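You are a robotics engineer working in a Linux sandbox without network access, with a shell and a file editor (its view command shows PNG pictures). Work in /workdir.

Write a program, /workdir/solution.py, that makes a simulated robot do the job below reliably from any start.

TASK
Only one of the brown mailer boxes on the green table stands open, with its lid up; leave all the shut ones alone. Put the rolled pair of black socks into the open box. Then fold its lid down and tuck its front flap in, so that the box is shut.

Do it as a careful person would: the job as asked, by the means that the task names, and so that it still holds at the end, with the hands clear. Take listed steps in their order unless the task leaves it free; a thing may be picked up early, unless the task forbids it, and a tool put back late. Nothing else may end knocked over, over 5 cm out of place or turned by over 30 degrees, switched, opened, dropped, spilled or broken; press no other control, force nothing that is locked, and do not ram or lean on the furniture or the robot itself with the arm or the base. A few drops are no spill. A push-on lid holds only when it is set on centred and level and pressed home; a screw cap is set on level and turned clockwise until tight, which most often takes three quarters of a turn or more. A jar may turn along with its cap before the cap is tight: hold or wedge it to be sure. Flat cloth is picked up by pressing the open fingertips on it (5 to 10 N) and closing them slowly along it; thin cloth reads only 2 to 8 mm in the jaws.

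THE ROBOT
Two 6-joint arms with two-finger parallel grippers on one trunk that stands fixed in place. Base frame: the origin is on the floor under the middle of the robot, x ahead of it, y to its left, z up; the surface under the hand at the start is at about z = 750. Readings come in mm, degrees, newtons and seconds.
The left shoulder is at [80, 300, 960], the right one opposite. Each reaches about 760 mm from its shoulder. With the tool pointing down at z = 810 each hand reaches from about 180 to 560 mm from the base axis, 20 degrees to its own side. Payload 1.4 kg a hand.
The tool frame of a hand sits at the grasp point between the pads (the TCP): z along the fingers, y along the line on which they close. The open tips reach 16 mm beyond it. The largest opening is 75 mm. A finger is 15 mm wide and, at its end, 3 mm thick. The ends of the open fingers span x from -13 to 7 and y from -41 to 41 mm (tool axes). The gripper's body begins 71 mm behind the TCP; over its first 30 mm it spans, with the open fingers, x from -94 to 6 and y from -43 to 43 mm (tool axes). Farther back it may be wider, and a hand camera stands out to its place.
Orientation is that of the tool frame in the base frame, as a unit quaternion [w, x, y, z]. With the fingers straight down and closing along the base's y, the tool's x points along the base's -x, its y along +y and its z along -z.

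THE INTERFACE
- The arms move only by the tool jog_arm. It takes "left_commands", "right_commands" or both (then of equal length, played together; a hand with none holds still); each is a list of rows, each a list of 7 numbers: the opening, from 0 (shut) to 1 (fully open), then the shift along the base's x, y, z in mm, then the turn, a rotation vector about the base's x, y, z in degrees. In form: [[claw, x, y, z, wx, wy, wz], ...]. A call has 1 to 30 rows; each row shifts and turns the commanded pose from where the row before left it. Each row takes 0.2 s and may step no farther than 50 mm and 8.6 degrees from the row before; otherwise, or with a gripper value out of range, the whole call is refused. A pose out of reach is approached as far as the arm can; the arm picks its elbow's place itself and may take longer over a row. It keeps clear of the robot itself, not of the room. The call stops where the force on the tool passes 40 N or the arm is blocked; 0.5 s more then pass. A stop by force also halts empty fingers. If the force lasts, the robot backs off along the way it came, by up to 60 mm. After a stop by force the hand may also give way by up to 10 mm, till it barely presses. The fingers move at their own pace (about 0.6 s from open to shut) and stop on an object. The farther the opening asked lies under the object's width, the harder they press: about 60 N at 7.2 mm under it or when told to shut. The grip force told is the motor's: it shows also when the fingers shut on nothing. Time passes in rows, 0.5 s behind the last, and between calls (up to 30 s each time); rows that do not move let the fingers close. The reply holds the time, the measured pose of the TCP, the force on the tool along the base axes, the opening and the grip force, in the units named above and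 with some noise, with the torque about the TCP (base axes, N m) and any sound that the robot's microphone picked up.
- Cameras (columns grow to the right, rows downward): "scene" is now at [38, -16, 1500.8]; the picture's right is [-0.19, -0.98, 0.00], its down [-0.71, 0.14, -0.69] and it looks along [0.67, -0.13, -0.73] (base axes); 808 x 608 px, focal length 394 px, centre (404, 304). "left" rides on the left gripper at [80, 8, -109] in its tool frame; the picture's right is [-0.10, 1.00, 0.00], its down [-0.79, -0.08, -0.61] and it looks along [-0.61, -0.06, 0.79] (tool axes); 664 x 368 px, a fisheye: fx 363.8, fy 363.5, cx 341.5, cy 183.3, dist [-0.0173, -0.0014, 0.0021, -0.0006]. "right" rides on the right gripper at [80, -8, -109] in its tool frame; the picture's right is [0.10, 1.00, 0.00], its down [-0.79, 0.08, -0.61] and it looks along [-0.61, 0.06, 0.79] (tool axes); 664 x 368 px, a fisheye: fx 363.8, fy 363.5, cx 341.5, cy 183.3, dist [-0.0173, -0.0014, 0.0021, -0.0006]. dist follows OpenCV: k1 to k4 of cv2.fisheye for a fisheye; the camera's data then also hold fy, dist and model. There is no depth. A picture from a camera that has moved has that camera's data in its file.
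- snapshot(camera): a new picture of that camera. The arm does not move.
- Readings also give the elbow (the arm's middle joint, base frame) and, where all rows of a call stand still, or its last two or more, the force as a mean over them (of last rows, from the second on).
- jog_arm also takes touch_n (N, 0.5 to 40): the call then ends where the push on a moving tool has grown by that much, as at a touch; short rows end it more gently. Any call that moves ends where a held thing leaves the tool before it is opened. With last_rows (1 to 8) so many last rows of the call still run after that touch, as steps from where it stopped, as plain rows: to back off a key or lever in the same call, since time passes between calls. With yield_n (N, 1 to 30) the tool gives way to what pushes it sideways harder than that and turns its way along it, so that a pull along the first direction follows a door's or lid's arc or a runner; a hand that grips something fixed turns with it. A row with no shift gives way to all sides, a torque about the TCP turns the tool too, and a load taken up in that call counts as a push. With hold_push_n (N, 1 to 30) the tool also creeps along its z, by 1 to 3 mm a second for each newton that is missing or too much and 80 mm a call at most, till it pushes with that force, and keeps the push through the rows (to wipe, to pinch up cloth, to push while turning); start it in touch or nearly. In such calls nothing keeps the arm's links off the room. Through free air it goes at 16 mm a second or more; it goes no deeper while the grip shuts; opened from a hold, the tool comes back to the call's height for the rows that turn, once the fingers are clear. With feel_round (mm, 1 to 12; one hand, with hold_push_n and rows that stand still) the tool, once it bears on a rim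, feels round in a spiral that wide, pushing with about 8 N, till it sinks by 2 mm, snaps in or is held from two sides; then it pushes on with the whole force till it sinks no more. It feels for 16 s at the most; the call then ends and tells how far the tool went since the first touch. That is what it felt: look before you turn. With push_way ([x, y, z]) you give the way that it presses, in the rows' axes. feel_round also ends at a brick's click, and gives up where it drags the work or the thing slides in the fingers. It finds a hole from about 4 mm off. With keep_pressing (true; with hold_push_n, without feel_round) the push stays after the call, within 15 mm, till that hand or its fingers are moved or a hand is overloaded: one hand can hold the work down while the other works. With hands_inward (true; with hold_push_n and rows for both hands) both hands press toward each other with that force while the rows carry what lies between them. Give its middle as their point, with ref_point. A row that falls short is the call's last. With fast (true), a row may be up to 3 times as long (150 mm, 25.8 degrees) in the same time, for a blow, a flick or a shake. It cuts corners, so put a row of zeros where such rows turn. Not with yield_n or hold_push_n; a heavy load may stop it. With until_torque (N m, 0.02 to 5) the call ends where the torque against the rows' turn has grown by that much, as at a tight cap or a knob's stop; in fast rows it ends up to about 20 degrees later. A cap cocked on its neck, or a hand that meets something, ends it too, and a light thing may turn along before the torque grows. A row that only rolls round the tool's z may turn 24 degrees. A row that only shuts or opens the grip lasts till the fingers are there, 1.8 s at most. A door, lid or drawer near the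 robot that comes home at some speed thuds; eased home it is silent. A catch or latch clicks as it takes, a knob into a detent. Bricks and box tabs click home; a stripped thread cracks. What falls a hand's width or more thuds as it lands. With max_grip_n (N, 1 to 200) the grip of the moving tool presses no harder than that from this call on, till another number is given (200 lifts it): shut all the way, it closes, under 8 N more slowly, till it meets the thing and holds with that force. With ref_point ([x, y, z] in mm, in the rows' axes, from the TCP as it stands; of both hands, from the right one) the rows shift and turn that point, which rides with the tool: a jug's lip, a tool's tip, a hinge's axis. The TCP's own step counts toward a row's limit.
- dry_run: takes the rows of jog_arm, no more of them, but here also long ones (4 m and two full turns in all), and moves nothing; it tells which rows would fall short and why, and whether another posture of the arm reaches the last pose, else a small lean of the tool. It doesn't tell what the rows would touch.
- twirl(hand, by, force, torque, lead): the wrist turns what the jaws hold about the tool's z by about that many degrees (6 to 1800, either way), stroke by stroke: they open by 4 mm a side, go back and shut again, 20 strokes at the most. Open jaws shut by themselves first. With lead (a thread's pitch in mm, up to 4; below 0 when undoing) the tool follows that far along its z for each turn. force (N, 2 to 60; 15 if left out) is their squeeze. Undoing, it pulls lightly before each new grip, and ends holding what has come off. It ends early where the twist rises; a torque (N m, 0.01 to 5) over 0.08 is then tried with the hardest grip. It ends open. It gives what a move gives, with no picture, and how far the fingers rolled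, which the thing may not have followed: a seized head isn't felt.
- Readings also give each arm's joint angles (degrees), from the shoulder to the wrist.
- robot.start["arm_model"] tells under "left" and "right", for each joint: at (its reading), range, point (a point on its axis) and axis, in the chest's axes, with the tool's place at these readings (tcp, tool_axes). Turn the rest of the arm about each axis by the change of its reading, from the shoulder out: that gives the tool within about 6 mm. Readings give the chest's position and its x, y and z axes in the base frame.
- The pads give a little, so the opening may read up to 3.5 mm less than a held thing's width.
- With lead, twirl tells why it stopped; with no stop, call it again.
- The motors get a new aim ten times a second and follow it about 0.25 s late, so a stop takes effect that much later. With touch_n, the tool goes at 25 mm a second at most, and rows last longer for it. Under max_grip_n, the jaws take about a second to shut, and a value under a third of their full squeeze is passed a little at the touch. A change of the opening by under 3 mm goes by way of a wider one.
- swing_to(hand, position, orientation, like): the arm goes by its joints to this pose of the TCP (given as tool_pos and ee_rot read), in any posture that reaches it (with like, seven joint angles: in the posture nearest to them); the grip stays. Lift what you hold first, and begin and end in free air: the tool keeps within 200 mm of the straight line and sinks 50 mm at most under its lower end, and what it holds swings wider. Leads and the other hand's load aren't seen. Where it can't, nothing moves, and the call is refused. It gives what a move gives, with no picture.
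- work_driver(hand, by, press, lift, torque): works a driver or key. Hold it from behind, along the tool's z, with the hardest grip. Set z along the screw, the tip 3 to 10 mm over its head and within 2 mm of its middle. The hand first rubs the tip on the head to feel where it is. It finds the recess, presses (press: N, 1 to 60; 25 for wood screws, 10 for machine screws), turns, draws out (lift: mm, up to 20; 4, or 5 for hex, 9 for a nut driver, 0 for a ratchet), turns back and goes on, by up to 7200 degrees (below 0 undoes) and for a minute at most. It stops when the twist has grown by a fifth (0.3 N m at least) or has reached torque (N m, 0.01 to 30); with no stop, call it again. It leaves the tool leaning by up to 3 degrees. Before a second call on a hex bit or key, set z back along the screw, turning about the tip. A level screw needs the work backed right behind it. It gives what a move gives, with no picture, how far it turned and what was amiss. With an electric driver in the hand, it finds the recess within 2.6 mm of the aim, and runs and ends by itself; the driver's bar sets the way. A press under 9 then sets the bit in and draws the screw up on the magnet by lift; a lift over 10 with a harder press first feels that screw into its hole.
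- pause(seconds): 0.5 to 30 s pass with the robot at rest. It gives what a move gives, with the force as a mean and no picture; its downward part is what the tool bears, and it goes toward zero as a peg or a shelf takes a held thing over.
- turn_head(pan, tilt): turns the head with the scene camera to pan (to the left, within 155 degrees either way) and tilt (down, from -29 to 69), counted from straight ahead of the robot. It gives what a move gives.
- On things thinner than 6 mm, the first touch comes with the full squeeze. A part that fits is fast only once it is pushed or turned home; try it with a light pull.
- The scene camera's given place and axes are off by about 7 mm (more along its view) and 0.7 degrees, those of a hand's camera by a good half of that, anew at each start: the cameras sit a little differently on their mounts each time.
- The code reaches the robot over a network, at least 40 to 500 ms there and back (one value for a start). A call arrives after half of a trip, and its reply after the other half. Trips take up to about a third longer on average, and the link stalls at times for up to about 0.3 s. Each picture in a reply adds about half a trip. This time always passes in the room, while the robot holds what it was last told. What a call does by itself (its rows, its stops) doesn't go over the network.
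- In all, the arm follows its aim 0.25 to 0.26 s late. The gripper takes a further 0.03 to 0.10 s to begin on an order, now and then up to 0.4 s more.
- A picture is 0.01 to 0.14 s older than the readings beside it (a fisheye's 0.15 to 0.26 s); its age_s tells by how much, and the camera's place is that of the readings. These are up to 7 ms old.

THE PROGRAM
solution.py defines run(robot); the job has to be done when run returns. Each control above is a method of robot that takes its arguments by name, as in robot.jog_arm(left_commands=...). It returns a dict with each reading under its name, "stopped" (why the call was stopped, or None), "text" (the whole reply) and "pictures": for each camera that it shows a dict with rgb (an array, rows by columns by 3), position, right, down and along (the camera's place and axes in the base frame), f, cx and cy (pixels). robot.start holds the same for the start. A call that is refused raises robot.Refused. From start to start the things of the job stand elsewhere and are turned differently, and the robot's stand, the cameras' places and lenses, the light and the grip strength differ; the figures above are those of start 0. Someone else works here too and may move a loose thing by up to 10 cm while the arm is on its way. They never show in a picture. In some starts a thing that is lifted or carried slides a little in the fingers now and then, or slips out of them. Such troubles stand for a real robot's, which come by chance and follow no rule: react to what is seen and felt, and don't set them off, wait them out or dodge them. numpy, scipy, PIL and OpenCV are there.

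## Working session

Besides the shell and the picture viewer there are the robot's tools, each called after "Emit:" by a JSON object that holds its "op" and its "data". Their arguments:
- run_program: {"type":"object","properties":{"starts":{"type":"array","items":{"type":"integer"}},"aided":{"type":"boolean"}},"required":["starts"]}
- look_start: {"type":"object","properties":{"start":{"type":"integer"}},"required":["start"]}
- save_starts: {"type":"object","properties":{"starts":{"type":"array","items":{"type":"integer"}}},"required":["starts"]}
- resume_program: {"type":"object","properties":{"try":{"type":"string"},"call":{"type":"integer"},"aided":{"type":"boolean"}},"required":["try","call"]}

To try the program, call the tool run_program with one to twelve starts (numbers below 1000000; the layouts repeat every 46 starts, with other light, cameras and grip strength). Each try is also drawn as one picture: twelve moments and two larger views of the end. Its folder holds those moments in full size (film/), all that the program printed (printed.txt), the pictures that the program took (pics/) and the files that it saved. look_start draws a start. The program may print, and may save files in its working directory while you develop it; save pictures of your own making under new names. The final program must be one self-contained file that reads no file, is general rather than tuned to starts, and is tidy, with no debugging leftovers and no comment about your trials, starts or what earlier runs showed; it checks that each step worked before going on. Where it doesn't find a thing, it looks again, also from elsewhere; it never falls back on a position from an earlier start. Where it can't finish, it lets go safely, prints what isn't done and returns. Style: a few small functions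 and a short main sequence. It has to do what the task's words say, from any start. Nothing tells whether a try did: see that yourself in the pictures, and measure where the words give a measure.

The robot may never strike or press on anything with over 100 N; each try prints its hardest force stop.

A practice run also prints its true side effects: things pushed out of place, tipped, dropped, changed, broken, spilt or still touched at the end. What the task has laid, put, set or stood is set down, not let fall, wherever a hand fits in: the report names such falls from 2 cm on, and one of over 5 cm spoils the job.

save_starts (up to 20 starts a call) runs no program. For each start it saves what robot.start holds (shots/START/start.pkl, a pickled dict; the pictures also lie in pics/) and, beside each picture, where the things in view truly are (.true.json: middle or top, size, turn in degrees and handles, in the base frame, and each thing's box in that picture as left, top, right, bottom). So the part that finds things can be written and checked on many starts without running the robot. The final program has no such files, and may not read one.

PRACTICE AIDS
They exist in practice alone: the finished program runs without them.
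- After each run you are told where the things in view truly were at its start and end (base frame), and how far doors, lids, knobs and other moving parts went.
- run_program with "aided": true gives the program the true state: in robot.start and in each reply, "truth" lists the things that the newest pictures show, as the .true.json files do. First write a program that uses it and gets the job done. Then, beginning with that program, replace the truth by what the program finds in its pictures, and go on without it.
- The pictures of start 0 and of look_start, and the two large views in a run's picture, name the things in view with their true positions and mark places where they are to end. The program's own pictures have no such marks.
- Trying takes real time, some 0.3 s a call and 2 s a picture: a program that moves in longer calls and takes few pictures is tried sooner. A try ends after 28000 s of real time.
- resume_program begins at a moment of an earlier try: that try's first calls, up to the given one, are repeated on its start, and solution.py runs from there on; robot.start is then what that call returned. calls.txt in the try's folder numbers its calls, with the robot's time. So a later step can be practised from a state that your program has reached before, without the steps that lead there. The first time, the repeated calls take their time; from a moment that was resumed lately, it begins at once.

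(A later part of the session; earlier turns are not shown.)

```bash
cd /workdir/dev && cp main.py ../solution.py && wc -l main.py && sed -n 1,330p main.py
```

```text
971 main.py
"""Put the rolled socks into the open mailer box, fold its lid down and tuck its front flap in.

Lengths are in mm. Angles are in radians, except those of the lid and the flap (degrees, 0 is shut).
"""
from contextlib import suppress
from copy import copy
from dataclasses import astuple, dataclass, replace
from itertools import product

import cv2
import numpy as np
from scipy.optimize import minimize
from scipy.spatial.transform import Rotation

TABLE = 750.0
HALF_DEPTH, HALF_WIDTH, WALL, LID, FLAP = 151.0, 180.0, 84.0, 302.0, 78.0
ROLL_HALF, ROLL_WIDE, ROLL_HIGH = 41.0, 27.0, 23.5  # half the length, width and height of the rolled socks

SIDES = {"left": 1, "right": -1}
TRUNK = np.array([[0, 0, 700], [160, 400, 195]])  # its middle and half its size
UPPER, FORE, FORE_BEND, WRIST, HAND, CRANK = 264.0, 252.2, np.radians(13.76), 74.0, 166.3, 44.0
LIMITS = np.radians([[-140, 140], [-85, 115], [30, 165], [-85, 85], [-82, 82], [-114, 114]]).T
LEVERS = np.array([1.5, 1.5, 1.2, 0.8, 0.6, 0.3])  # how much each joint's turn counts in the length of a way
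FOLDED, ASIDE = np.array([[0, -0.25, 2.0, 1.2, 0, 0], [1.8, 0.3, 1.5, 1.2, 0, 0]])
OPENING, SQUEEZED = 75.0, 30.0  # the jaws when open and on the roll
TIP = np.array([0.0, 0.0, 15.0])  # the shut fingertips, in the tool frame
HELD = np.array([-4.0, 0.0, -2.0])  # the middle of the held roll, in the tool frame
CARRY = 140.0  # lift that takes the roll over the wall of the box
DROOP = 8.0  # the soft arms hang lower than they read
SQUEEZE = 8.0  # newtons, light enough not to sink the fingers into the socks

UP, LEVEL = np.array([[0.0, 0.0, 1.0], [1.0, 1.0, 0.0]])
CORNERS = np.array(list(product((-1, 1), repeat=3)))
ATTITUDES = Rotation.random(40000, random_state=0).as_matrix()
RNG = np.random.default_rng(0)


class Trouble(Exception):
    """A step did not go as planned."""


# ---------------------------------------------------------------- geometry

def unit(v):
    return v / np.linalg.norm(v, axis=-1, keepdims=True)


def about(axis, angle):
    return Rotation.from_rotvec(np.multiply.outer(angle, np.eye(3)[axis])).as_matrix()


def block(centre, half, axes=np.eye(3)):
    return np.array(centre, float), axes, half * np.ones(3)


@dataclass
class Box:
    """The mailer. Its x runs from the front wall to the hinge of the lid."""
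    x: float
    y: float
    yaw: float
    lid: float = 80.0
    flap: float = 90.0

    def __post_init__(self):
        """Lid and flap reach from their hinges along their -x; their z points out of the box."""
        self.origin, self.axes = np.array([self.x, self.y, TABLE]), about(2, self.yaw)
        hinge = self.origin + self.axes @ [HALF_DEPTH - 1, 0, WALL - 2]
        lid, flap = self.axes @ about(1, np.radians([self.lid, self.lid + self.flap - 90]))
        self.frames = {"tray": (self.origin, self.axes), "lid": (hinge, lid), "flap": (hinge - LID * lid[:, 0], flap)}

    def point(self, part, local):
        origin, axes = self.frames[part]
        return origin + np.asarray(local, float) @ axes.T

    def inward(self, part):
        return -self.frames[part][1][:, 2]

    def local(self, point):
        return (point - self.origin) @ self.axes

    def blocks(self):
        panels = [("lid", [-LID / 2, 0, 0], [LID / 2, 168, 2]), ("flap", [-FLAP / 2, 0, 0], [FLAP / 2, 176, 2])]
        for s in (-1, 1):
            panels += [("lid", [-LID / 2, s * 167, -34], [LID / 2, 2, 34]), ("flap", [-35, s * 174, -35], [35, 2, 35]),
                       ("tray", [s * 148, 0, 42], [3, HALF_WIDTH, 42]), ("tray", [0, s * 174, 42], [HALF_DEPTH, 6, 42])]
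        return [block(self.point(part, centre), half, self.frames[part][1]) for part, centre, half in panels]

    def swept(self):
        """Blocks for the box and for the room that its lid passes through on the way down."""
        stages = [replace(self, lid=lid) for lid in np.arange(self.lid - 15, -10, -15)]
        return self.blocks() + [block(b.point("lid", [-190, 0, -35]), [190, 176, 35], b.frames["lid"][1]) for b in stages]

    def solids(self):
        """Convex sets of points that together give the outline: tray, lid, flap, dust flaps and ears."""
        parts = [("tray", (CORNERS + UP) * [HALF_DEPTH, HALF_WIDTH, WALL / 2]),
                 ("lid", list(product((0, -LID), (-168, 168), (0,)))),
                 ("flap", list(product((0, -FLAP), (-175, 175), (-1, 2))))]
        for s in (-1, 1):
            parts += [("lid", [(x, s * 168, z) for x, z in ((0, 0), (-8, -67), (-262, -67), (-284, -45), (-297, 0))]),
                      ("flap", [(x, s * 175, z) for x, z in ((-3, 0), (-75, 0), (-65, -35), (-39, -61), (-3, -70))])]
        return [self.point(*part) for part in parts]

    def shift_from(self, other):
        return np.linalg.norm(self.solids()[0] - other.solids()[0], axis=1).max()


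@dataclass
class Roll:
    """The rolled socks: a cylinder that lies on its side."""
    x: float
    y: float
    z: float
    yaw: float

    def __post_init__(self):
        self.centre = np.array([self.x, self.y, self.z])

    def solids(self):
        a = np.linspace(0, 4 * np.pi, 48, endpoint=False)
        rims = np.c_[np.repeat([-ROLL_HALF, ROLL_HALF], 24), ROLL_WIDE * np.cos(a), ROLL_HIGH * np.sin(a)]
        return [self.centre + rims @ about(2, self.yaw).T]

    def shift_from(self, other, lengthwise=1.0):
        """How far it lies from the other; the part along its axis counts with the given weight."""
        return np.linalg.norm((self.centre - other.centre) @ about(2, self.yaw) * [lengthwise, 1, 0])

    def stowed_in(self, box):
        """Whether it lies in the box, clear of where the dust flaps come down."""
        return abs(box.local(self.centre)[0]) < HALF_DEPTH and abs(box.local(self.solids()[0])[:, 1]).max() < 158


# ---------------------------------------------------------------- kinematics and planning

def inverse(base, p, R):
    """Joint angles (n x 6) for n tool poses; beyond the reach, those of the stretched arm."""
    p, R = np.atleast_2d(p), R.reshape(-1, 3, 3)
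    w = p - HAND * R[:, :, 2] - CRANK * R[:, :, 0] - base
    yaw = np.arctan2(w[:, 1], w[:, 0])
    M = about(2, -yaw) @ R
    pitch = np.arctan2(M[:, 0, 2], M[:, 2, 2]) % (2 * np.pi)
    side, roll = -np.arcsin(np.clip(M[:, 1, 2], -1, 1)), np.arctan2(M[:, 1, 0], M[:, 1, 1])
    r, h = np.hypot(w[:, 0], w[:, 1]) - 20 - WRIST * np.sin(pitch), w[:, 2] - WRIST * np.cos(pitch)
    bend = np.arccos(np.clip((r * r + h * h - UPPER ** 2 - FORE ** 2) / (2 * UPPER * FORE), -1, 1))
    shoulder = np.arctan2(r, h) - np.arctan2(FORE * np.sin(bend), UPPER + FORE * np.cos(bend))
    return np.stack([yaw, shoulder, bend + FORE_BEND, pitch - shoulder - bend - FORE_BEND, side, roll], 1)


def forward(base, q):
    """Tool places, tool axes and the places of shoulder, elbow and both wrist joints, for n postures."""
    q = np.atleast_2d(q)
    plane, pitch = about(2, q[:, 0]), q[:, 1:4].sum(1)
    joints = [base + 20 * plane[:, :, 0]]
    for length, angle in (UPPER, q[:, 1]), (FORE, q[:, 1] + q[:, 2] - FORE_BEND), (WRIST, pitch):
        joints.append(joints[-1] + length * (plane @ about(1, angle))[:, :, 2])
    R = plane @ about(1, pitch) @ about(0, q[:, 4]) @ about(2, q[:, 5])
    return joints[-1] + R @ [CRANK, 0, HAND], R, np.stack(joints, 1)


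def joint_room(q):
    return np.minimum(q - LIMITS[0], LIMITS[1] - q)


def nearest(base, p, R):
    """Postures within the joints' ranges that come near these tool poses."""
    q = inverse(base, p, R)
    return (q + np.outer((LIMITS[0, 2] - q[:, 2]).clip(0), [0, -0.5, 1, -0.5, 0, 0])).clip(*LIMITS)


def balls(base, q, width, loaded=False):
    """The arm as balls: their centres for n postures, their radii and the clearance wanted round each."""
    finger = [(-9, 1, 12, 3), (3, 1, 12, 3), (0, 3, -5, 6), (-14, 3, -5, 6), (-3, 7, -25, 9), (-24, 7, -25, 9),
              (-7, 12, -50, 13), (-40, 12, -48, 13), (-70, 12, -62, 13)]
    hand = [(x, s * (y + width / 2), z, r) for x, y, z, r in finger for s in (-1, 1)]
    hand += [(x, y, -82, 18) for x in (-12, -44, -76) for y in (-28, 28)] + [(-44, 0, -115, 30), (-78, 0, -100, 16)]
    hand += [(x, 0, -118, 9) for x in (0, 25, 50)] + [(87, 0, -118, 22)] + [(*HELD, 45)] * loaded
    hand = np.array(hand)
    links = np.array([[0, 0, 0, 4], [0, 0, 4, 0], [0, 1, 3, 0], [0, 2, 2, 0], [0, 3, 1, 0], [0, 4, 0, 0]]) / 4
    p, R, joints = forward(base, q)
    motor = joints[:, 3] - 45 * (R @ about(2, -np.atleast_2d(q)[:, 5]))[:, :, 0]
    centres = np.concatenate([p[:, None] + hand[:, :3] @ R.transpose(0, 2, 1), motor[:, None], links @ joints], 1)
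    return centres, np.r_[hand[:, 3], 36, 40, 45, 40, 40, 45, 55], np.r_[np.clip(0.3 * (12 - hand[:, 2]), 0, 30), [35] * 7]


def crowding(body, blocks, extra=0):
    """How badly each ball of each posture lacks clearance: 0 with all that is wanted, towards 1 at a touch."""
    centres, radii, wanted = body
    room = 2 * (centres[..., 2] - TABLE - radii)
    for centre, axes, half in blocks:
        x, y, z = np.moveaxis(np.abs((centres - centre) @ axes) - half, -1, 0)
        outside = np.sqrt(x.clip(0) ** 2 + y.clip(0) ** 2 + z.clip(0) ** 2)
        room = np.minimum(room, outside + np.maximum(np.maximum(x, y), z).clip(max=0) - radii)
    return ((wanted + extra - room).clip(0) / (wanted + extra + 8)) ** 2


def posture_cost(base, q, width, blocks):
    cost, fit = np.full(len(q), np.inf), joint_room(q).min(1) > 0
    if fit.any():
        strain = (np.maximum(0.25 - joint_room(q[fit]), 0) ** 2).sum(1)
        cost[fit] = 10 * crowding(balls(base, q[fit], width), blocks).max(1) + 3 * strain
    return cost


def plan_way(start, goal, crowded):
    """Cost and postures of a short way to the goal on which no ball is much more crowded than at the ends."""
    def cost(a, b):
        a, b = np.broadcast_arrays(np.atleast_2d(a), b)
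        lengths = np.linalg.norm((b - a) * LEVERS, axis=1)
        counts = (lengths / 0.13).astype(int) + 3
        along, firsts = crowded(np.concatenate(list(map(np.linspace, a, b, counts)))), counts.cumsum() - counts
        excess = np.maximum.reduceat((along - allowed).max(1), firsts).clip(0)
        return lengths * (1 + 8 * np.add.reduceat(along.max(1), firsts) / counts) + 200 * excess

    allowed = crowded(np.array([start, goal])).max(0) + 0.08
    best = cost(start, goal)[0], [goal]
    if best[0] < 1.3 * np.linalg.norm((goal - start) * LEVERS) + 0.5:
        return best
    mixes = (RNG.dirichlet([0.6, 0.6, 0.3], (1500, 6)) * np.c_[start, goal, FOLDED]).sum(2)
    vias = np.clip(mixes + RNG.uniform(0, 0.5, (1500, 1)) * RNG.normal(size=(1500, 6)), *LIMITS)
    vias = vias[np.argsort((crowded(vias) - 0.05).max(1).clip(0), kind="stable")[:250]]
    ends = cost(start, vias)[:, None] + cost(goal, vias)
    least = ends + np.linalg.norm((vias[:, None] - vias) * LEVERS, axis=2)
    for pairs in np.argsort(least, None)[:2000].reshape(10, -1):
        i, j = np.divmod(pairs, len(vias))
        if least[i[0], j[0]] > 0.9 * best[0]:
            break
        totals = ends[i, j] + cost(vias[i], vias[j])
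        if totals.min() < best[0]:
            best = totals.min(), [vias[i[totals.argmin()]], vias[j[totals.argmin()]], goal]
    return best


def plan_stroke(base, steps):
    """Cost and postures of a smooth stroke of the shut fingertips through steps of (place, aim, blocks)."""
    total, strokes = np.zeros(1), None
    for tip, aim, blocks in steps:
        q = inverse(base, tip - ATTITUDES @ TIP, ATTITUDES)
        tried = np.flatnonzero((joint_room(q).min(1) > 0) & (ATTITUDES[:, :, 2] @ aim > -0.7))[:2500]
        if not len(tried):
            return np.inf, None
        cost = posture_cost(base, q[tried], 0, blocks) + 0.4 * (1 - ATTITUDES[tried, :, 2] @ aim)
        kept = np.argsort(cost)[:800]
        q, cost = q[tried[kept], None], cost[kept]
        if strokes is None:
            total, strokes = cost, q
        else:
            sums = total + 3 * ((q - strokes[:, -1]) ** 2).sum(2)
            total, strokes = cost + sums.min(1), np.concatenate([strokes[sums.argmin(1)], q], 1)
    return total.min(), strokes[total.argmin()]


def pose_round(centre, floor, yaw, lean, slant, dip=0.0):
    """Tool poses round a roll, leaning about its axis and slanting along it: place when open, axes, place when shut.

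    The fingertips stay above the floor, and the lower one stays beside the roll instead of shoving it away."""
    def above_floor(width):
        tips = np.array(list(product((-6, 7), (-3 - width / 2, 3 + width / 2), (16,))))
        return p + np.outer((floor + 2 - p[:, 2] - (R[:, 2] @ tips.T).min(1)).clip(0), UP)
    R = about(2, yaw) @ about(1, dip) @ about(0, lean) @ about(1, np.pi + slant)
    beside = OPENING / 2 * np.cos(lean) - 16 * abs(np.sin(lean)) * np.cos(slant)
    p = centre - R @ HELD - about(2, yaw)[:, :, 1] * (np.sign(lean) * (17 - beside).clip(0))[:, None]
    return above_floor(OPENING), R, above_floor(SQUEEZED)


def lookout(p, R):
    """The place from where the hand's camera sees a grasp's place whole, with the fingers well above the roll."""
    return p + np.maximum(R @ [22, 0, -95], [-np.inf, -np.inf, 64])


def raised(base, p, R):
    """The poses at carrying height, tipped outward a little so that they stay within reach."""
    return p + CARRY * UP, Rotation.from_rotvec(0.14 * unit(np.cross(p - base, UP))).as_matrix() @ R


def plan_grasp(base, now, roll, slant, blocks):
    """Cost and tool pose of the best grasp with this slant; at the end of the reach it may fall a little short."""
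    skew, lean, short = np.array(list(product(np.radians((-8, 0, 8, 172, 180, 188)), np.radians(range(-66, 67, 3)), range(0, 49, 8)))).T
    centre = roll.centre + np.outer(short, unit((base - roll.centre) * LEVEL))
    p, R, shut = pose_round(centre, roll.z - ROLL_HIGH, roll.yaw + skew, lean, slant)
    before, around, gripping = (inverse(base, place, R) for place in (lookout(p, R), p, shut))
    stand = base - (roll.z - ROLL_HIGH - TABLE) * UP
    cost = np.maximum(posture_cost(stand, around, OPENING, blocks), posture_cost(stand, gripping, SQUEEZED, blocks))
    cost += 0.5 * posture_cost(stand, before, OPENING, blocks) + 6 * lean ** 2 + slant ** 2 + 40 * np.sin(skew) ** 2 + 0.25 * short
    cost += (5 if forward(base, now)[0][0, 2] < TABLE + 170 else 0.05) * (around[:, 5] - now[5]) ** 4
    return cost.min(), *(part[cost.argmin()] for part in (p, R, shut))


def plan_release(base, box, slant, blocks):
    """Cost and tool pose of the best way to lay a roll that is held with this slant on the floor of the box."""
    span = np.array([100, 110, np.pi, 0.9, 0.35])
    tried = span * RNG.uniform(-1, 1, (3000, 5))
    for spread in (0.15, 0.08, 0.04, 0):
        u, v, yaw, lean, dip = tried.T
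        centre = box.point("tray", np.c_[u, v, 3 + ROLL_HIGH * np.cos(dip) + ROLL_HALF * abs(np.sin(dip))])
        p, R, shut = pose_round(centre, TABLE + 3, box.yaw + yaw, lean, slant, dip)
        c, s = abs(np.cos(yaw)), abs(np.sin(yaw))
        room = np.minimum(143 - abs(u) - ROLL_HALF * c - ROLL_WIDE * s, 155 - abs(v) - ROLL_HALF * s - ROLL_WIDE * c)
        cost = posture_cost(base, inverse(base, shut, R), 2 * SQUEEZED, blocks)
        cost += posture_cost(base, inverse(base, *raised(base, p, R)), OPENING, blocks)
        cost += 3 * lean ** 2 + 15 * dip ** 2 + 10 * np.maximum(1 - room / 35, 0) ** 2 + (v / 150) ** 2
        best = tried[np.argsort(cost)[:10]]
        tried = np.r_[best, np.repeat(best, 30, 0) + spread * span * RNG.normal(size=(300, 5))]
    return cost.min(), *(part[cost.argmin()] for part in (p, R, shut))


def cheapest(plans, what):
    """The plan (cost, ...) of the least cost, without that cost."""
    cost, *plan = min(plans, key=lambda plan: plan[0], default=[np.inf])
    if cost > 40:
        raise Trouble(f"no hand can {what}")
    return plan


# ---------------------------------------------------------------- vision

def zoom(image, k):
    return cv2.resize(image, None, fx=k, fy=k, interpolation=cv2.INTER_AREA if k < 1 else cv2.INTER_LINEAR)


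class View:
    """A picture with soft maps (-1 to 1) of card, green table and black (for three levels of light), and of what is not hidden."""

    def __init__(self, picture):
        self.picture = picture
        self.axes = np.stack([picture["right"], picture["down"], picture["along"]], 1)
        self.fisheye = picture.get("model") == "fisheye"
        self.place = picture["position"] - DROOP * UP * self.fisheye
        self.focal = np.array([picture["f"], picture.get("fy", picture["f"])])
        self.middle = np.array([picture["cx"], picture["cy"]])
        rgb = cv2.GaussianBlur(picture["rgb"].astype(np.float32), (0, 0), 0.8) + 4
```

```bash
cd /workdir/dev && sed -n 330,660p main.py
```

```text
        rgb = cv2.GaussianBlur(picture["rgb"].astype(np.float32), (0, 0), 0.8) + 4
        bright, (red, yellow) = rgb.max(2), -np.diff(np.log(rgb)).transpose(2, 0, 1)
        for tint in (0.2, 0.08):
            grey = (np.hypot(red, yellow) < tint) & (bright < 240)
            if grey.any():
                red, yellow = red - np.median(red[grey]), yellow - np.median(yellow[grey])
        brown = np.minimum((red - 0.055 - 0.05 * yellow) / 0.06, (yellow - 0.17) / 0.1)
        bleached = ((222 - rgb[..., 2]) / 20).clip(0)  # overexposed card is pale yellow; plain white may be anything
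        self.card = np.where(rgb[..., 0] > 254, bleached, brown).clip(-1, 1)
        self.green = np.minimum((0.1 - red) / 0.06, (yellow - 0.15) / 0.1).clip(-1, 1)
        colourless = (0.16 - np.hypot(red, yellow) * bright / (bright + 30)) / 0.09
        self.blacks = [np.minimum(4 - 4 * bright / top, colourless).clip(-1, 1) for top in (180, 115, 80)]
        self.dark = -np.log(bright.clip(35, 90))
        self.coloured = (np.maximum(self.card, self.green) > 0.7) & (bright > 70)
        self.seen = np.ones_like(bright)

    def pixels(self, points):
        d = (points - self.place) @ self.axes
        if not self.fisheye:
            return d[..., :2] / np.maximum(d[..., 2:], 30) * self.focal + self.middle
        off = np.linalg.norm(d[..., :2], axis=-1, keepdims=True) + 1e-9
        angle = np.arctan2(off, d[..., 2:])
        bent = angle * np.polyval([*self.picture["dist"][::-1], 1], np.minimum(angle, 1.3) ** 2)
        return d[..., :2] / off * bent * self.focal + self.middle

    def at_height(self, pixel, z):
        flat = (pixel - self.middle) / self.focal
        angle = np.linalg.norm(flat) + 1e-9
        ray = self.axes @ [*flat, angle / np.tan(angle) if self.fisheye else 1]
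        return self.place + ray * (z - self.place[2]) / min(ray[2], -0.05)

    def draw(self, solids, scale=1.0):
        mask = np.zeros([round(n * scale) for n in self.seen.shape], np.uint8)
        for solid in solids:
            corners = ((self.pixels(solid) * scale - 0.5) * 16).astype(np.int32)
            cv2.fillConvexPoly(mask, cv2.convexHull(corners), 1, shift=4)
        return mask

    def shifted(self, offset):
        view = copy(self)
        view.place = self.place + self.axes @ offset
        return view

    def without(self, solids, but=False):
        view = copy(self)
        view.seen = self.seen * ((self.draw(solids) == 0) | but)
        return view

    def contrast(self, shade, blur):
        mean = cv2.GaussianBlur(shade * self.seen, (0, 0), blur) / (cv2.GaussianBlur(self.seen, (0, 0), blur) + 1e-6)
        return self.seen * (shade - mean)

    def overlap(self, solids, weights):
        """The sum of the weights (a map of any scale) within the outline of the solids."""
        scale = len(weights) / len(self.seen)
        mask = self.draw(solids, scale)[:, :weights.shape[1]]
        x, y, w, h = cv2.boundingRect(mask)
        part = np.s_[y:y + h, x:x + w]
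        return cv2.mean(weights[part], mask[part])[0] * cv2.countNonZero(mask[part]) / scale ** 2 if w else 0.0

    def shares(self, solids, shade, rim):
        """The shares of this shade inside the outline and in a rim round it, and the share of the inside that is seen."""
        inside = self.draw(solids)
        around = cv2.dilate(inside, None, iterations=rim + 1) - cv2.dilate(inside, None)
        parts = [(self.seen * m)[hit].sum() / ((self.seen * m).sum() + 1) for m, hit in ((inside, shade >= 0), (around, shade > 0))]
        return *parts, (self.seen * inside).sum() / (inside.sum() + 1)


def fit(score, x, steps, rounds=2):
    """The parameters near x with the highest score."""
    x, n = np.array(x, float), len(x)
    for k in range(rounds):
        simplex = np.r_[np.zeros((1, n)), (-1) ** k * np.eye(n)]
        found = minimize(lambda d: -score(x + d * steps), simplex[0], method="Nelder-Mead",
                         options={"initial_simplex": simplex, "xatol": 0.03, "fatol": np.inf, "maxfev": 60 * n})
        x = x + found.x * steps
    return x


def fit_box(view, guesses):
    """The box that best matches the card in the picture, near one of the guesses; None if it matches poorly."""
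    def match(x):
        box, size = Box(*x[:5]), x[5]
        oddness = (((x[3:] - usual) / [10, 15, 0.015]) ** 2).sum()
        return view.overlap([box.origin + size * (s - box.origin) for s in box.solids()], fine) - 15 * oddness

    rough = zoom(view.contrast(view.card, 20) + 0.3 * view.seen * np.minimum(view.card, 0), 0.25)
    fine = zoom(view.contrast(view.card, 5), 2)
    found = []
    for guess in sorted(guesses, key=lambda b: view.overlap(b.solids(), rough))[-4:]:
        usual = [guess.lid, guess.flap, 1]
        x = fit(lambda x: view.overlap(Box(*x, *usual[:2]).solids(), rough), astuple(guess)[:3], [20, 20, 0.12])
        x = fit(lambda x: match(np.r_[x, usual]), x, [6, 6, 0.02])
        x = fit(match, np.r_[x, usual], [4, 4, 0.015, 4, 10, 0.015])
        found.append((match(x), Box(*x[:5])))
    box = max(found, key=lambda f: f[0])[1]
    inside, around, seen = view.shares(box.solids(), view.card, 5)
    return box if inside > 0.85 and around < 0.6 and seen > 0.2 else None


def behind_walls(view, box, point):
    """The view without the card of those panels of the box that stand between the camera and the point."""
    def between(centre, axes, half):
        normal = axes[:, half.argmin()]
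        return ((view.place - centre) @ normal) * ((point - centre) @ normal) < 0
    panels = [c + CORNERS * (h + 6) @ axes.T for c, axes, h in box.blocks() if between(c, axes, h)]
    return view.without(panels, but=view.card < 0)


def fit_roll(view, black, guess, trust=0):
    """How well (up to 1) a black roll near the guess matches the picture, and that roll; trust draws it to the guess."""
    size = view.focal[0] * ROLL_WIDE / np.linalg.norm(guess.centre - view.place)
    x, usual = astuple(guess), [guess.x, guess.y, TABLE + ROLL_HIGH, guess.yaw]
    stiffness = size * np.array([5e-5 * trust, 5e-5 * trust, 1e-4 if view.fisheye else 5e-3, 3 * trust])
    for blur, step in (size, 12), (size / 4, 4):
        weights = zoom(view.contrast(black, blur), 1 if view.fisheye else 2)
        x = fit(lambda x: view.overlap(Roll(*x).solids(), weights) - blur * stiffness @ (x - usual) ** 2,
                x, step * np.array([1, 1, 0.5, 0.03]))
    roll = Roll(*x)
    inside, around, seen = view.shares(roll.solids(), black, round(size / 3))
    return (inside - around) * min(1, seen / 0.45), roll


def roll_sized_blobs(view, black):
    """The places on the table of the black blobs that are about as large as the roll."""
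    blobs = cv2.morphologyEx(((black > 0.3) * view.seen).astype(np.uint8), cv2.MORPH_OPEN, np.ones((5, 5)))
    _, _, stats, middles = cv2.connectedComponentsWithStats(blobs)
    for area, middle in zip(stats[1:, cv2.CC_STAT_AREA], middles[1:]):
        centre = view.at_height(middle, TABLE + ROLL_HIGH)
        if 0.2 < area / (view.draw(Roll(*centre, 0).solids()).sum() + 1) < 2.5:
            yield centre


def find_roll(view, box):
    """The black blob on the table or in the box that looks most like the roll, or None."""
    found = [(1.35, None)]
    for black, centre in [(b, c) for b in view.blacks for c in roll_sized_blobs(view, b) if np.linalg.norm(c - box.origin) < 700]:
        part = behind_walls(view, box, centre)
        match, roll = max((fit_roll(part, black, Roll(*centre, yaw)) for yaw in (0, 1, 2)), key=lambda f: f[0])
        rim = cv2.morphologyEx(view.draw(roll.solids()), cv2.MORPH_GRADIENT, np.ones((21, 21))) > view.draw(roll.solids())
        ground = ((np.maximum(view.green, view.card) > 0) * view.seen)[rim].sum() / (rim.sum() + 1)
        if match > 0.55 and ground > 0.4:
            found.append((match + ground, roll))
    return max(found, key=lambda f: f[0])[1]


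def camera_offset(view, dark, fingers):
    """The shift along a hand camera's axes that lays both fingers on the dark parts of its pictures."""
    def match(x):
        each = [view.shifted(x).overlap(fingers[k::2], weights) for k in (0, 1)]
        return sum(each) + 2 * min(each)
    weights = zoom(view.contrast(dark, 5), 2)
    return fit(match, max(product(range(-9, 10, 3), range(-9, 10, 3), range(-12, 13, 6)), key=match), 2)


# ---------------------------------------------------------------- the robot

class Arm:
    """One arm: p and R are the pose it was told, at and axes the pose it reads."""

    def __init__(self, robot, side):
        self.robot, self.side, self.sign = robot, side, SIDES[side]
        self.base = np.array([60.0, 300.0 * self.sign, 960.0 - DROOP])
        self.read(robot.start)
        self.p, self.R, self.claw = self.at, self.axes, float(self.width > 70)
        self.loaded = self.thud = False
        self.grasp = None
        self.dark = View(robot.start["pictures"][side]).dark

    def read(self, reply):
        self.reply = reply
        self.at = reply[f"{self.side}_tool_pos"] - DROOP * UP
        self.axes = Rotation.from_quat(np.roll(reply[f"{self.side}_ee_rot"], -1)).as_matrix()
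        self.width = reply[f"{self.side}_gripper_width"]
        self.q = inverse(self.base, self.at, self.axes)[0]

    def jog(self, rows, touching=False, **options):
        """Play the rows. A stop is trouble, unless the hand is meant to be touching."""
        for k in range(0, len(rows), 30):
            reply = self.robot.jog_arm(**{f"{self.side}_commands": np.array(rows[k:k + 30]).tolist()}, **options)
            self.read(reply)
            self.thud |= "thud" in reply["text"]
            if reply["stopped"] or "out of reach" in reply["text"]:
                self.p, self.R = self.at, self.axes
                if not touching:
                    raise Trouble(f"the {self.side} arm {reply['stopped'] or 'fell short'}")
                return

    def move(self, *poses, speed=100, touching=False):
        """Go straight from pose to pose as far as the joints allow, at this many mm a second at most."""
        rows, postures = [], nearest(self.base, *map(np.array, zip(*poses)))
        for p, R, _ in zip(*forward(self.base, postures)):
            step = np.r_[p - self.p, Rotation.from_matrix(R @ self.R.T).as_rotvec(degrees=True)]
            n = int(max(np.linalg.norm(step[:3]) / (0.2 * speed), np.linalg.norm(step[3:]) / 8)) + 1
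            rows += [[self.claw, *step / n]] * n
            self.p, self.R = p, R
        self.jog(rows, touching)

    def follow(self, postures, speed=200):
        way = [self.q]
        for q in postures:
            way += list(np.linspace(way[-1], q, int(abs(q - way[-1]).max() / 0.1) + 2)[1:])
        self.move(*zip(*forward(self.base, np.array(way[1:]))[:2]), speed=speed)

    def settle(self, p, R):
        """Go to a pose nearby and take out what the soft joints leave of the way."""
        for _ in range(2):
            self.move((p + np.clip(self.p - self.at, -8, 12), R), speed=50, touching=True)
            if np.linalg.norm(p - self.at) < 3:
                break

    def grip(self, claw, shift=np.zeros(3)):
        """Open or shut the fingers slowly while the hand shifts; tell whether they hold something."""
        rows = [[c, *shift / 8, 0, 0, 0] for c in np.linspace(self.claw, claw, 9)[1:]]
        self.claw, self.p = claw, self.p + shift
        self.jog(rows, touching=True, max_grip_n=SQUEEZE)
        self.jog([[claw, *np.zeros(6)]] * 4)
        self.loaded = claw == 0 and self.width > 4
        return self.loaded

    def blocks(self):
        centres, radii, _ = balls(self.base, self.q, self.width)
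        return [block(c, max(r, 25), self.axes) for c, r in zip(centres[0], radii) if r > 20 or r == 9]

    def outline(self):
        centres, radii, _ = balls(self.base, self.q, self.width, self.loaded)
        return [c + (1.25 * r + 20) * ATTITUDES[:60, 0] for c, r in zip(centres[0], radii)]

    def fingers(self, margin=0):
        cuts = [list(product((back - margin, 6.5 + margin), (-margin, thick + margin), (z + margin,)))
                for back, thick, z in ((-6, 2.5, 13.5), (-15, 6, -5.5), (-64, 25, -56))]
        return [self.at + (np.array(a + b) + [0, self.width / 2, 0]) * [1, s, 1] @ self.axes.T
                for a, b in zip(cuts, cuts[1:]) for s in (-1, 1)]


class Station:
    """The robot and what it knows of its table."""

    def __init__(self, robot):
        self.robot = robot
        self.arms = [Arm(robot, side) for side in SIDES]
        self.box = None
        self.head_offset = np.zeros(3)
        self.grasps_tried = []

    def other(self, arm):
        return self.arms[arm is self.arms[0]]

    def picture(self, camera):
        reply = self.robot.pause(seconds=0.5)
        for arm in self.arms:
            arm.read(reply)
        return View(self.robot.snapshot(camera=camera)["pictures"][camera])

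    def look(self):
        """A picture from the head, without the black and white robot."""
        view, deck = self.picture("scene").shifted(self.head_offset), TRUNK[0] + CORNERS[1::2] * TRUNK[1]
        return view.without([deck] + [s for arm in self.arms for s in arm.outline()], but=view.coloured)

    def look_from(self, arm):
        """A picture from a hand, placed by its open fingers: they alone are dark in all of its pictures."""
        view = self.picture(arm.side)
        if arm.width > 70:
            arm.dark = np.minimum(arm.dark, view.dark)
            view = view.shifted(camera_offset(view, arm.dark, arm.fingers()))
        return view.without(arm.fingers(2) + [arm.at + (CORNERS * [50, 70, 12] + [-44, 0, -74]) @ arm.axes.T])

    def face(self, point):
        x, y, z = point - self.robot.start["pictures"]["scene"]["position"]
        self.robot.turn_head(pan=float(np.degrees(np.arctan2(y, x))), tilt=min(65.0, float(np.degrees(np.arctan2(-z, np.hypot(x, y))))))

    def fixtures(self, arm):
        """What an arm has to keep clear of besides the box: the robot itself and whatever stands behind the box."""
        trunk = [block(*TRUNK), block([-20, 0, 1200], [70, 70, 400])]
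        behind = block(self.box.point("tray", [520, 0, 400]), [200, 1000, 400], self.box.axes)
        return trunk + [block(a.base, [50, 50, 70]) for a in self.arms] + [behind]

    def travel(self, arm, goal):
        """Take an arm to a posture, over whatever lies on the table; a load stays over the table."""
        def crowded(q):
            body = balls(arm.base, q, max(arm.width, OPENING * arm.claw), arm.loaded)
            overhang = (-self.box.local(body[0][:, 0])[:, 0] - HALF_DEPTH).clip(0) / 150 * arm.loaded
            return np.c_[crowding(body, blocks, extra=30), overhang]
        blocks = [block([0, 0, TABLE], [2000, 2000, 95]), *self.box.blocks(), *self.fixtures(arm), *self.other(arm).blocks()]
        if arm.p[2] < TABLE + 130:
            arm.move(raised(arm.base, np.r_[arm.p[:2], TABLE + 30], arm.R))
        arm.follow(*cheapest([plan_way(arm.q, goal, crowded)], "find a clear way"))

    def hover(self, arm, p, R):
        self.travel(arm, nearest(arm.base, *raised(arm.base, p, R))[0])

    def park(self, arm, outward=0.6):
        """Fold an arm up, turned outward and clear of the lid's way."""
        q = np.array([(arm.sign * yaw, *FOLDED[1:]) for yaw in np.arange(-0.4, 1.7, 0.1)])
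        cost = 30 * crowding(balls(arm.base, q, OPENING), self.box.swept(), extra=30).max(1) + abs(arm.sign * q[:, 0] - outward)
        if abs(q[cost.argmin()] - arm.q).max() > 0.07:
            self.travel(arm, q[cost.argmin()])
        if np.linalg.norm(arm.at - arm.p) > 8:  # a folded arm reads close to its aim, unless a stop has shifted that
            arm.p, arm.R = arm.at, arm.axes

    def align(self, view, roll, seen):
        """Shift the head camera, and the box with it, so that it shows the roll where a hand has seen it from close by."""
        if not view.fisheye:
            shift = 0.8 * (seen.centre - roll.centre) * LEVEL
            self.head_offset = self.head_offset + shift @ view.axes
            self.box = replace(self.box, x=self.box.x + shift[0], y=self.box.y + shift[1])

    def recheck(self, folds=None):
        """Find the box anew, in one of the given states of lid and flap; tell whether it stands where it stood."""
        old, view = self.box, self.look()
        places = [(old.x + dx, old.y + dy, old.yaw + a) for dx, dy, a in product(*[range(-120, 121, 40)] * 2, (-0.3, 0, 0.3))]
        box = fit_box(view, [Box(*place, *fold) for place in places for fold in folds or [(old.lid, old.flap)]])
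        if box is None:
            raise Trouble("the box does not show where and how it should")
        self.box = box
        return box.shift_from(old) < 10


# ---------------------------------------------------------------- the job

def find_box(station):
    """Find the open box, turning the head if need be, and get both arms out of the way."""
    guesses = [Box(*g) for g in product(range(250, 900, 60), range(-600, 601, 60), np.radians(range(-80, 81, 20)))]
    for y in (None, 0, 400, -400):
        if y is not None:
            station.face(np.array([550, y, TABLE + 100]))
        station.box = fit_box(station.look(), guesses)
        if station.box:
            break
    else:
        raise Trouble("the open box is not in sight")
```

```bash
cd /workdir/dev && sed -n 660,1000p main.py
```

```text
        raise Trouble("the open box is not in sight")
    for arm in station.arms:
        station.park(arm)
    station.face(station.box.point("tray", [-30, 60, 60]))
    station.recheck()


def views_of_table(station):
    """Pictures from one viewpoint after another."""
    yield station.look()
    station.travel(station.arms[0], ASIDE)
    yield station.look()
    for outward in (1.0, 0.0, 0.6):
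        for arm in station.arms:
            station.park(arm, outward)
        yield station.look()
        yield from map(station.look_from, station.arms)


def find_socks(station):
    """A view that shows the socks, and the roll in it."""
    for view in views_of_table(station):
        if roll := find_roll(view, station.box):
            return view, roll
    raise Trouble("the socks are not in sight")


def look_closely(station, arm, roll):
    """The roll as the hand's camera sees it, or None if it does not lie near where it should."""
    view, found = behind_walls(station.look_from(arm), station.box, roll.centre), [(-np.inf, None)]
    for black in view.blacks:
        match, seen = fit_roll(view, black, roll, trust=1)
        shift, rise = seen.shift_from(roll), abs(seen.z - TABLE - ROLL_HIGH)
        if match > 0.6 and shift < 65 and rise < 35 and abs(np.sin(seen.yaw - roll.yaw)) < 0.5:
            found.append((match - 0.003 * shift - 0.01 * rise, seen))
    return max(found, key=lambda f: f[0])[1]


def choose_grasp(station, roll):
    """The arm and the slant of its hand that do best at taking the roll and laying it in; new ones are preferred."""
    plans = []
    for arm, slant in product(station.arms, np.radians(range(-48, 49, 6))):
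        blocks = station.box.blocks() + station.fixtures(arm)
        cost = plan_grasp(arm.base, arm.q, roll, slant, blocks)[0]
        cost += 2 * sum(a is arm and abs(s - slant) < 0.15 for a, s in station.grasps_tried)
        if cost < min([40] + [plan[0] for plan in plans]):
            plans.append((cost + plan_release(arm.base, station.box, slant, blocks)[0], arm, slant))
    return cheapest(plans, "take the socks to the box")


def grasp_of(station, arm, slant, roll):
    return cheapest([plan_grasp(arm.base, arm.q, roll, slant, station.box.blocks() + station.fixtures(arm))], "reach the socks")


def close_in(station, view, roll):
    """Bring an open hand over the socks, anew if head and hand disagree on their place; gives arm, slant and roll."""
    for _ in range(4):
        arm, slant = choose_grasp(station, roll)
        p, R, _ = grasp_of(station, arm, slant, roll)
        arm.claw = 1
        station.hover(arm, p - 30 * R[:, 2], R)
        arm.move((lookout(p, R), R))
        seen = look_closely(station, arm, roll)
        if seen and seen.shift_from(roll) < 22:
            station.align(view, roll, seen)
            return arm, slant, seen
        station.park(arm)
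        before, (view, roll) = roll, find_socks(station)
        if seen and roll.shift_from(before) < 20:
            station.align(view, roll, seen)
            roll = seen
    raise Trouble("the socks do not show under the hand")


def surround(station, arm, slant, roll):
    """Bring the open fingers round the roll under the hand's camera, following it if it rolls aside; gives the grasp.

    If that camera loses sight of it try after try, the fingers are left to feel whether it is there."""
    for distance in (45, 0):
        for _ in range(3):
            p, R, shut = grasp_of(station, arm, slant, roll)
            arm.settle(p - distance * R[:, 2], R)
            seen = look_closely(station, arm, roll)
            if not seen and len(station.grasps_tried) < 4:
                raise Trouble("the socks do not lie where they were seen")
            before, roll = roll, seen or roll
            if roll.shift_from(before, lengthwise=0.4) < 10:
                break
    return p, R, shut


def pick_up(station, arm, slant, roll):
    """Grip the roll and lift it; if the fingers catch only its edge, draw it nearer and grip again."""
    for least in (20, 13, 0):
        p, R, shut = arm.grasp = surround(station, arm, slant, roll)
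        arm.move((arm.p + 1.4 * (shut - p), R), speed=40, touching=True)
        if arm.grip(0) and arm.width > least:
            return arm.move(raised(arm.base, p, R))
        nearer = shut - 60 * R[:, 2] * LEVEL
        arm.move((nearer, R), speed=40)
        arm.grip(1, p - shut)
        roll = Roll(*(nearer + R @ HELD), np.arctan2(-R[0, 1], R[1, 1]))
    raise Trouble("the fingers find no hold on the socks")


def set_down(arm, p, R, shut):
    """Lower the roll, let go of it and feel that the hand comes away empty."""
    for _ in range(3):
        arm.move((shut + 25 * UP, R))
        arm.move((shut - 3 * UP, R), speed=40)
        arm.move((arm.p + max(0, arm.at[2] - arm.p[2]) * UP, R))
        arm.grip(1, p - shut)
        arm.move((shut + 80 * unit(2 * UP - R[:, 2]), R), speed=60)
        if not arm.grip(0):
            return
    raise Trouble("the socks cling to the fingers")


def lay_in(station, arm, slant):
    """Carry the roll over the box and set it down on its floor."""
    for _ in range(3):
        blocks = station.box.blocks() + station.fixtures(arm)
        p, R, shut = cheapest([plan_release(arm.base, station.box, slant, blocks)], "reach into the box")
        station.hover(arm, p, R)
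        if station.recheck():
            return set_down(arm, p, R, shut)
    raise Trouble("the box does not stand still")


def stow_socks(station):
    """Take the socks into the box, unless they lie there already."""
    view, roll = find_socks(station)
    if roll.stowed_in(station.box):
        return
    arm, slant, roll = close_in(station, view, roll)
    station.grasps_tried.append((arm, slant))
    pick_up(station, arm, slant, roll)
    lay_in(station, arm, slant)
    station.park(arm)
    station.recheck()
    if not find_socks(station)[1].stowed_in(station.box):
        raise Trouble("the socks do not lie well inside the box")


def poke(station, part, spots, way):
    """Bring shut fingertips up to a part of the box by way of these spots, push on by so many mm and draw back."""
    spots, blocks = station.box.point(part, spots), station.box.blocks()
    inward = unit(spots[-1] - spots[-2])
    steps = {arm: [(spot, unit(inward - UP), blocks + station.fixtures(arm)) for spot in spots] for arm in station.arms}
    stroke, arm = cheapest([(*plan_stroke(arm.base, steps[arm]), arm) for arm in steps], f"reach the {part}")
    arm.claw = 0
    station.travel(arm, stroke[0])
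    arm.follow(stroke[1:], speed=50)
    arm.move((arm.p + way * inward, arm.R), (arm.p - 15 * inward, arm.R), speed=20)
    arm.follow(stroke[-2::-1], speed=80)
    station.park(arm)
    station.recheck()


def make_room(station):
    """Push the box a little away if its flap would come down against the robot's trunk."""
    first = station.box
    edge = replace(first, lid=0, flap=90).point("flap", [-FLAP, 0, 0])
    way = need = 30 - max(0, *(abs(edge - TRUNK[0]) - TRUNK[1]))
    for _ in range(4):
        before = station.box
        if before.shift_from(first) > need - 7:
            return
        poke(station, "tray", [(-HALF_DEPTH - gap, 0, z) for gap, z in ((24, 160), (24, 62), (3, 62))], way)
        way += need - station.box.shift_from(first) - station.box.shift_from(before)
    raise Trouble("the box has not moved away from the robot")


def plan_sweep(station, arm, radius, lead):
    """A stroke that comes in behind the lid from the side, lead degrees off it, and takes it along its arc."""
    box, steps = station.box, []
    side = np.sign(box.local(arm.base)[1])
    for across, lid in [(215, box.lid), (170, box.lid), (125, box.lid)] + [(125, a) for a in np.linspace(box.lid, box.lid / 2 - lead, 5)[1:]]:
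        tip, ahead = replace(box, lid=lid + lead).point("lid", [-radius, side * across, 0]), replace(box, lid=lid)
        steps.append((tip, ahead.inward("lid"), ahead.swept() + station.fixtures(arm)))
    return steps


def get_behind_lid(station):
    """Bring a hand to the start of a sweep; gives the arm and the stroke."""
    for _ in range(3):
        sweeps = [(arm, plan_sweep(station, arm, *shape)) for arm in station.arms for shape in product((140, 190, 250), (12, 20, 28))]
        arm, steps = cheapest([(plan_stroke(arm.base, steps[2:3])[0], arm, steps) for arm, steps in sweeps], "reach behind the lid")
        stroke, = cheapest([plan_stroke(arm.base, steps)], "sweep the lid down")
        station.park(station.other(arm))
        arm.claw = 0
        station.travel(arm, stroke[0])
        if station.recheck():
            break
    return arm, stroke


def ease_dust_flaps(station):
    """Bend in the dust flaps that are within reach: one that has sprung outward catches on the wall."""
    for side in (-1, 1):
        with suppress(Trouble):
            poke(station, "lid", [(-220, side * (167 + gap), -45) for gap in (70, 24, 3)], 18)


def fold_lid(station):
    """Take the lid forward by stages until it sinks shut by its weight; stop if the box slides instead."""
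    arm, stroke = get_behind_lid(station)
    for stage in np.split(stroke[1:], [4, 5]):
        arm.follow(stage, speed=70)
        station.robot.pause(seconds=1.5)
        in_place = station.recheck([(0, 80), (0, 105), (15, 90), (30, 90), (55, 90), (75, 90)])
        if station.box.lid < 10:
            return
        if not in_place:
            arm.follow(stroke[3::-1])
            station.park(arm)
            ease_dust_flaps(station)
            break
    raise Trouble("the lid has not come down")


def plan_tuck(station, arm, across):
    """Cost and strokes for this arm to fold the flap while the other holds the lid down."""
    box, holder = replace(station.box, lid=0, flap=80), station.other(arm)
    stages = [(replace(box, flap=flap), 2) for flap in np.linspace(box.flap, 0, 6)]
    spot = [-54, np.clip(box.local(arm.base)[1], -across, across)]
    steps = [(b.point("flap", [*spot, gap]), b.inward("flap"), b.blocks() + station.fixtures(arm)) for b, gap in [(box, 55)] + stages]
    cost, fold = plan_stroke(arm.base, steps)
    if fold is None:
        return (cost,)
    centres, radii, _ = balls(arm.base, fold[[0, 3, -1]], 0)
    blocks = box.blocks() + station.fixtures(holder) + [block(c, r) for body in centres for c, r in zip(body, radii) if r > 20]
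    spot = [-140, np.clip(box.local(holder.base)[1], -70, 70)]
    more, hold = plan_stroke(holder.base, [(box.point("lid", [*spot, gap]), -UP, blocks) for gap in (60, 2)])
    if hold is None:
        return (more,)
    tilt = 1 + forward(holder.base, hold[-1])[1][0, 2, 2]
    return cost + more + 25 * tilt + across / 60, arm, fold, hold


def press_home(box, arm, holder):
    """Push on in short steps until the flap thuds home or no longer gains on the hand that rides on the lid."""
    inward, gaps = box.axes[:, 0], [np.inf, np.inf]
    for _ in range(7):
        holder.read(arm.reply)
        gaps.append((holder.at - arm.at) @ inward)
        if arm.thud or gaps[-3] - gaps[-1] < 4 or box.local(arm.at + arm.axes @ TIP)[0] > 15 - HALF_DEPTH:
            return
        arm.move((arm.p + 7 * inward, arm.R))


def tuck_flap(station):
    """Hold the lid down with one hand and swing the flap, ears first, against the front wall with the other."""
    for _ in range(3):
        arm, fold, hold = cheapest([plan_tuck(station, *way) for way in product(station.arms, (0, 110))], "reach the front flap")
        holder = station.other(arm)
        holder.claw = arm.claw = 0
        station.park(arm)
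        station.travel(holder, hold[0])
        station.travel(arm, fold[0])
        if station.recheck():
            break
    holder.follow(hold[1:], speed=60)
    holder.move((holder.p - 44 * UP - 12 * station.box.axes[:, 0], holder.R), speed=30)
    arm.thud = False
    arm.follow(fold[1:], speed=40)
    press_home(station.box, arm, holder)
    arm.follow(fold[-2::-1], speed=80)
    holder.follow(hold[:1])
    station.park(arm)
    station.park(holder)
    station.recheck([(0, 0), (0, 20), (0, 50), (0, 80)])
    if station.box.flap > (12 if arm.thud else 7) or station.box.lid > 8:
        raise Trouble("the front flap still stands out")


def let_go(station):
    """Put back what a hand still holds, draw the hands back and fold the arms."""
    for arm in station.arms:
        if arm.loaded and arm.grip(0):
            station.hover(arm, *arm.grasp[:2])
            set_down(arm, *arm.grasp)
        if arm.at[2] < TABLE + 110:
            arm.move((arm.at - 40 * arm.axes[:, 2], arm.axes))
    if station.box:
        for arm in station.arms:
            station.park(arm)
        station.recheck([(80, 90), (30, 90), (0, 80), (0, 40), (0, 0)])


def attempt(step, station, tries):
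    """Try a step, letting go after each try that fails; tell whether it worked."""
    for k in range(tries + 1):
        try:
            if k > 0:
                let_go(station)
            if k < tries:
                step(station)
                return True
        except (Trouble, station.robot.Refused) as trouble:
            print(f"{step.__name__}: {trouble}")
    return False


def run(robot):
    station = Station(robot)
    steps = [(find_box, 2), (stow_socks, 6), (make_room, 3), (fold_lid, 3), (tuck_flap, 3)]
    for k, (step, tries) in enumerate(steps):
        if not attempt(step, station, tries):
            print("Not done:", ", ".join(s.__name__.replace("_", " ") for s, _ in steps[k:]))
            return
    print("The socks are in the box and the box is shut.")
```

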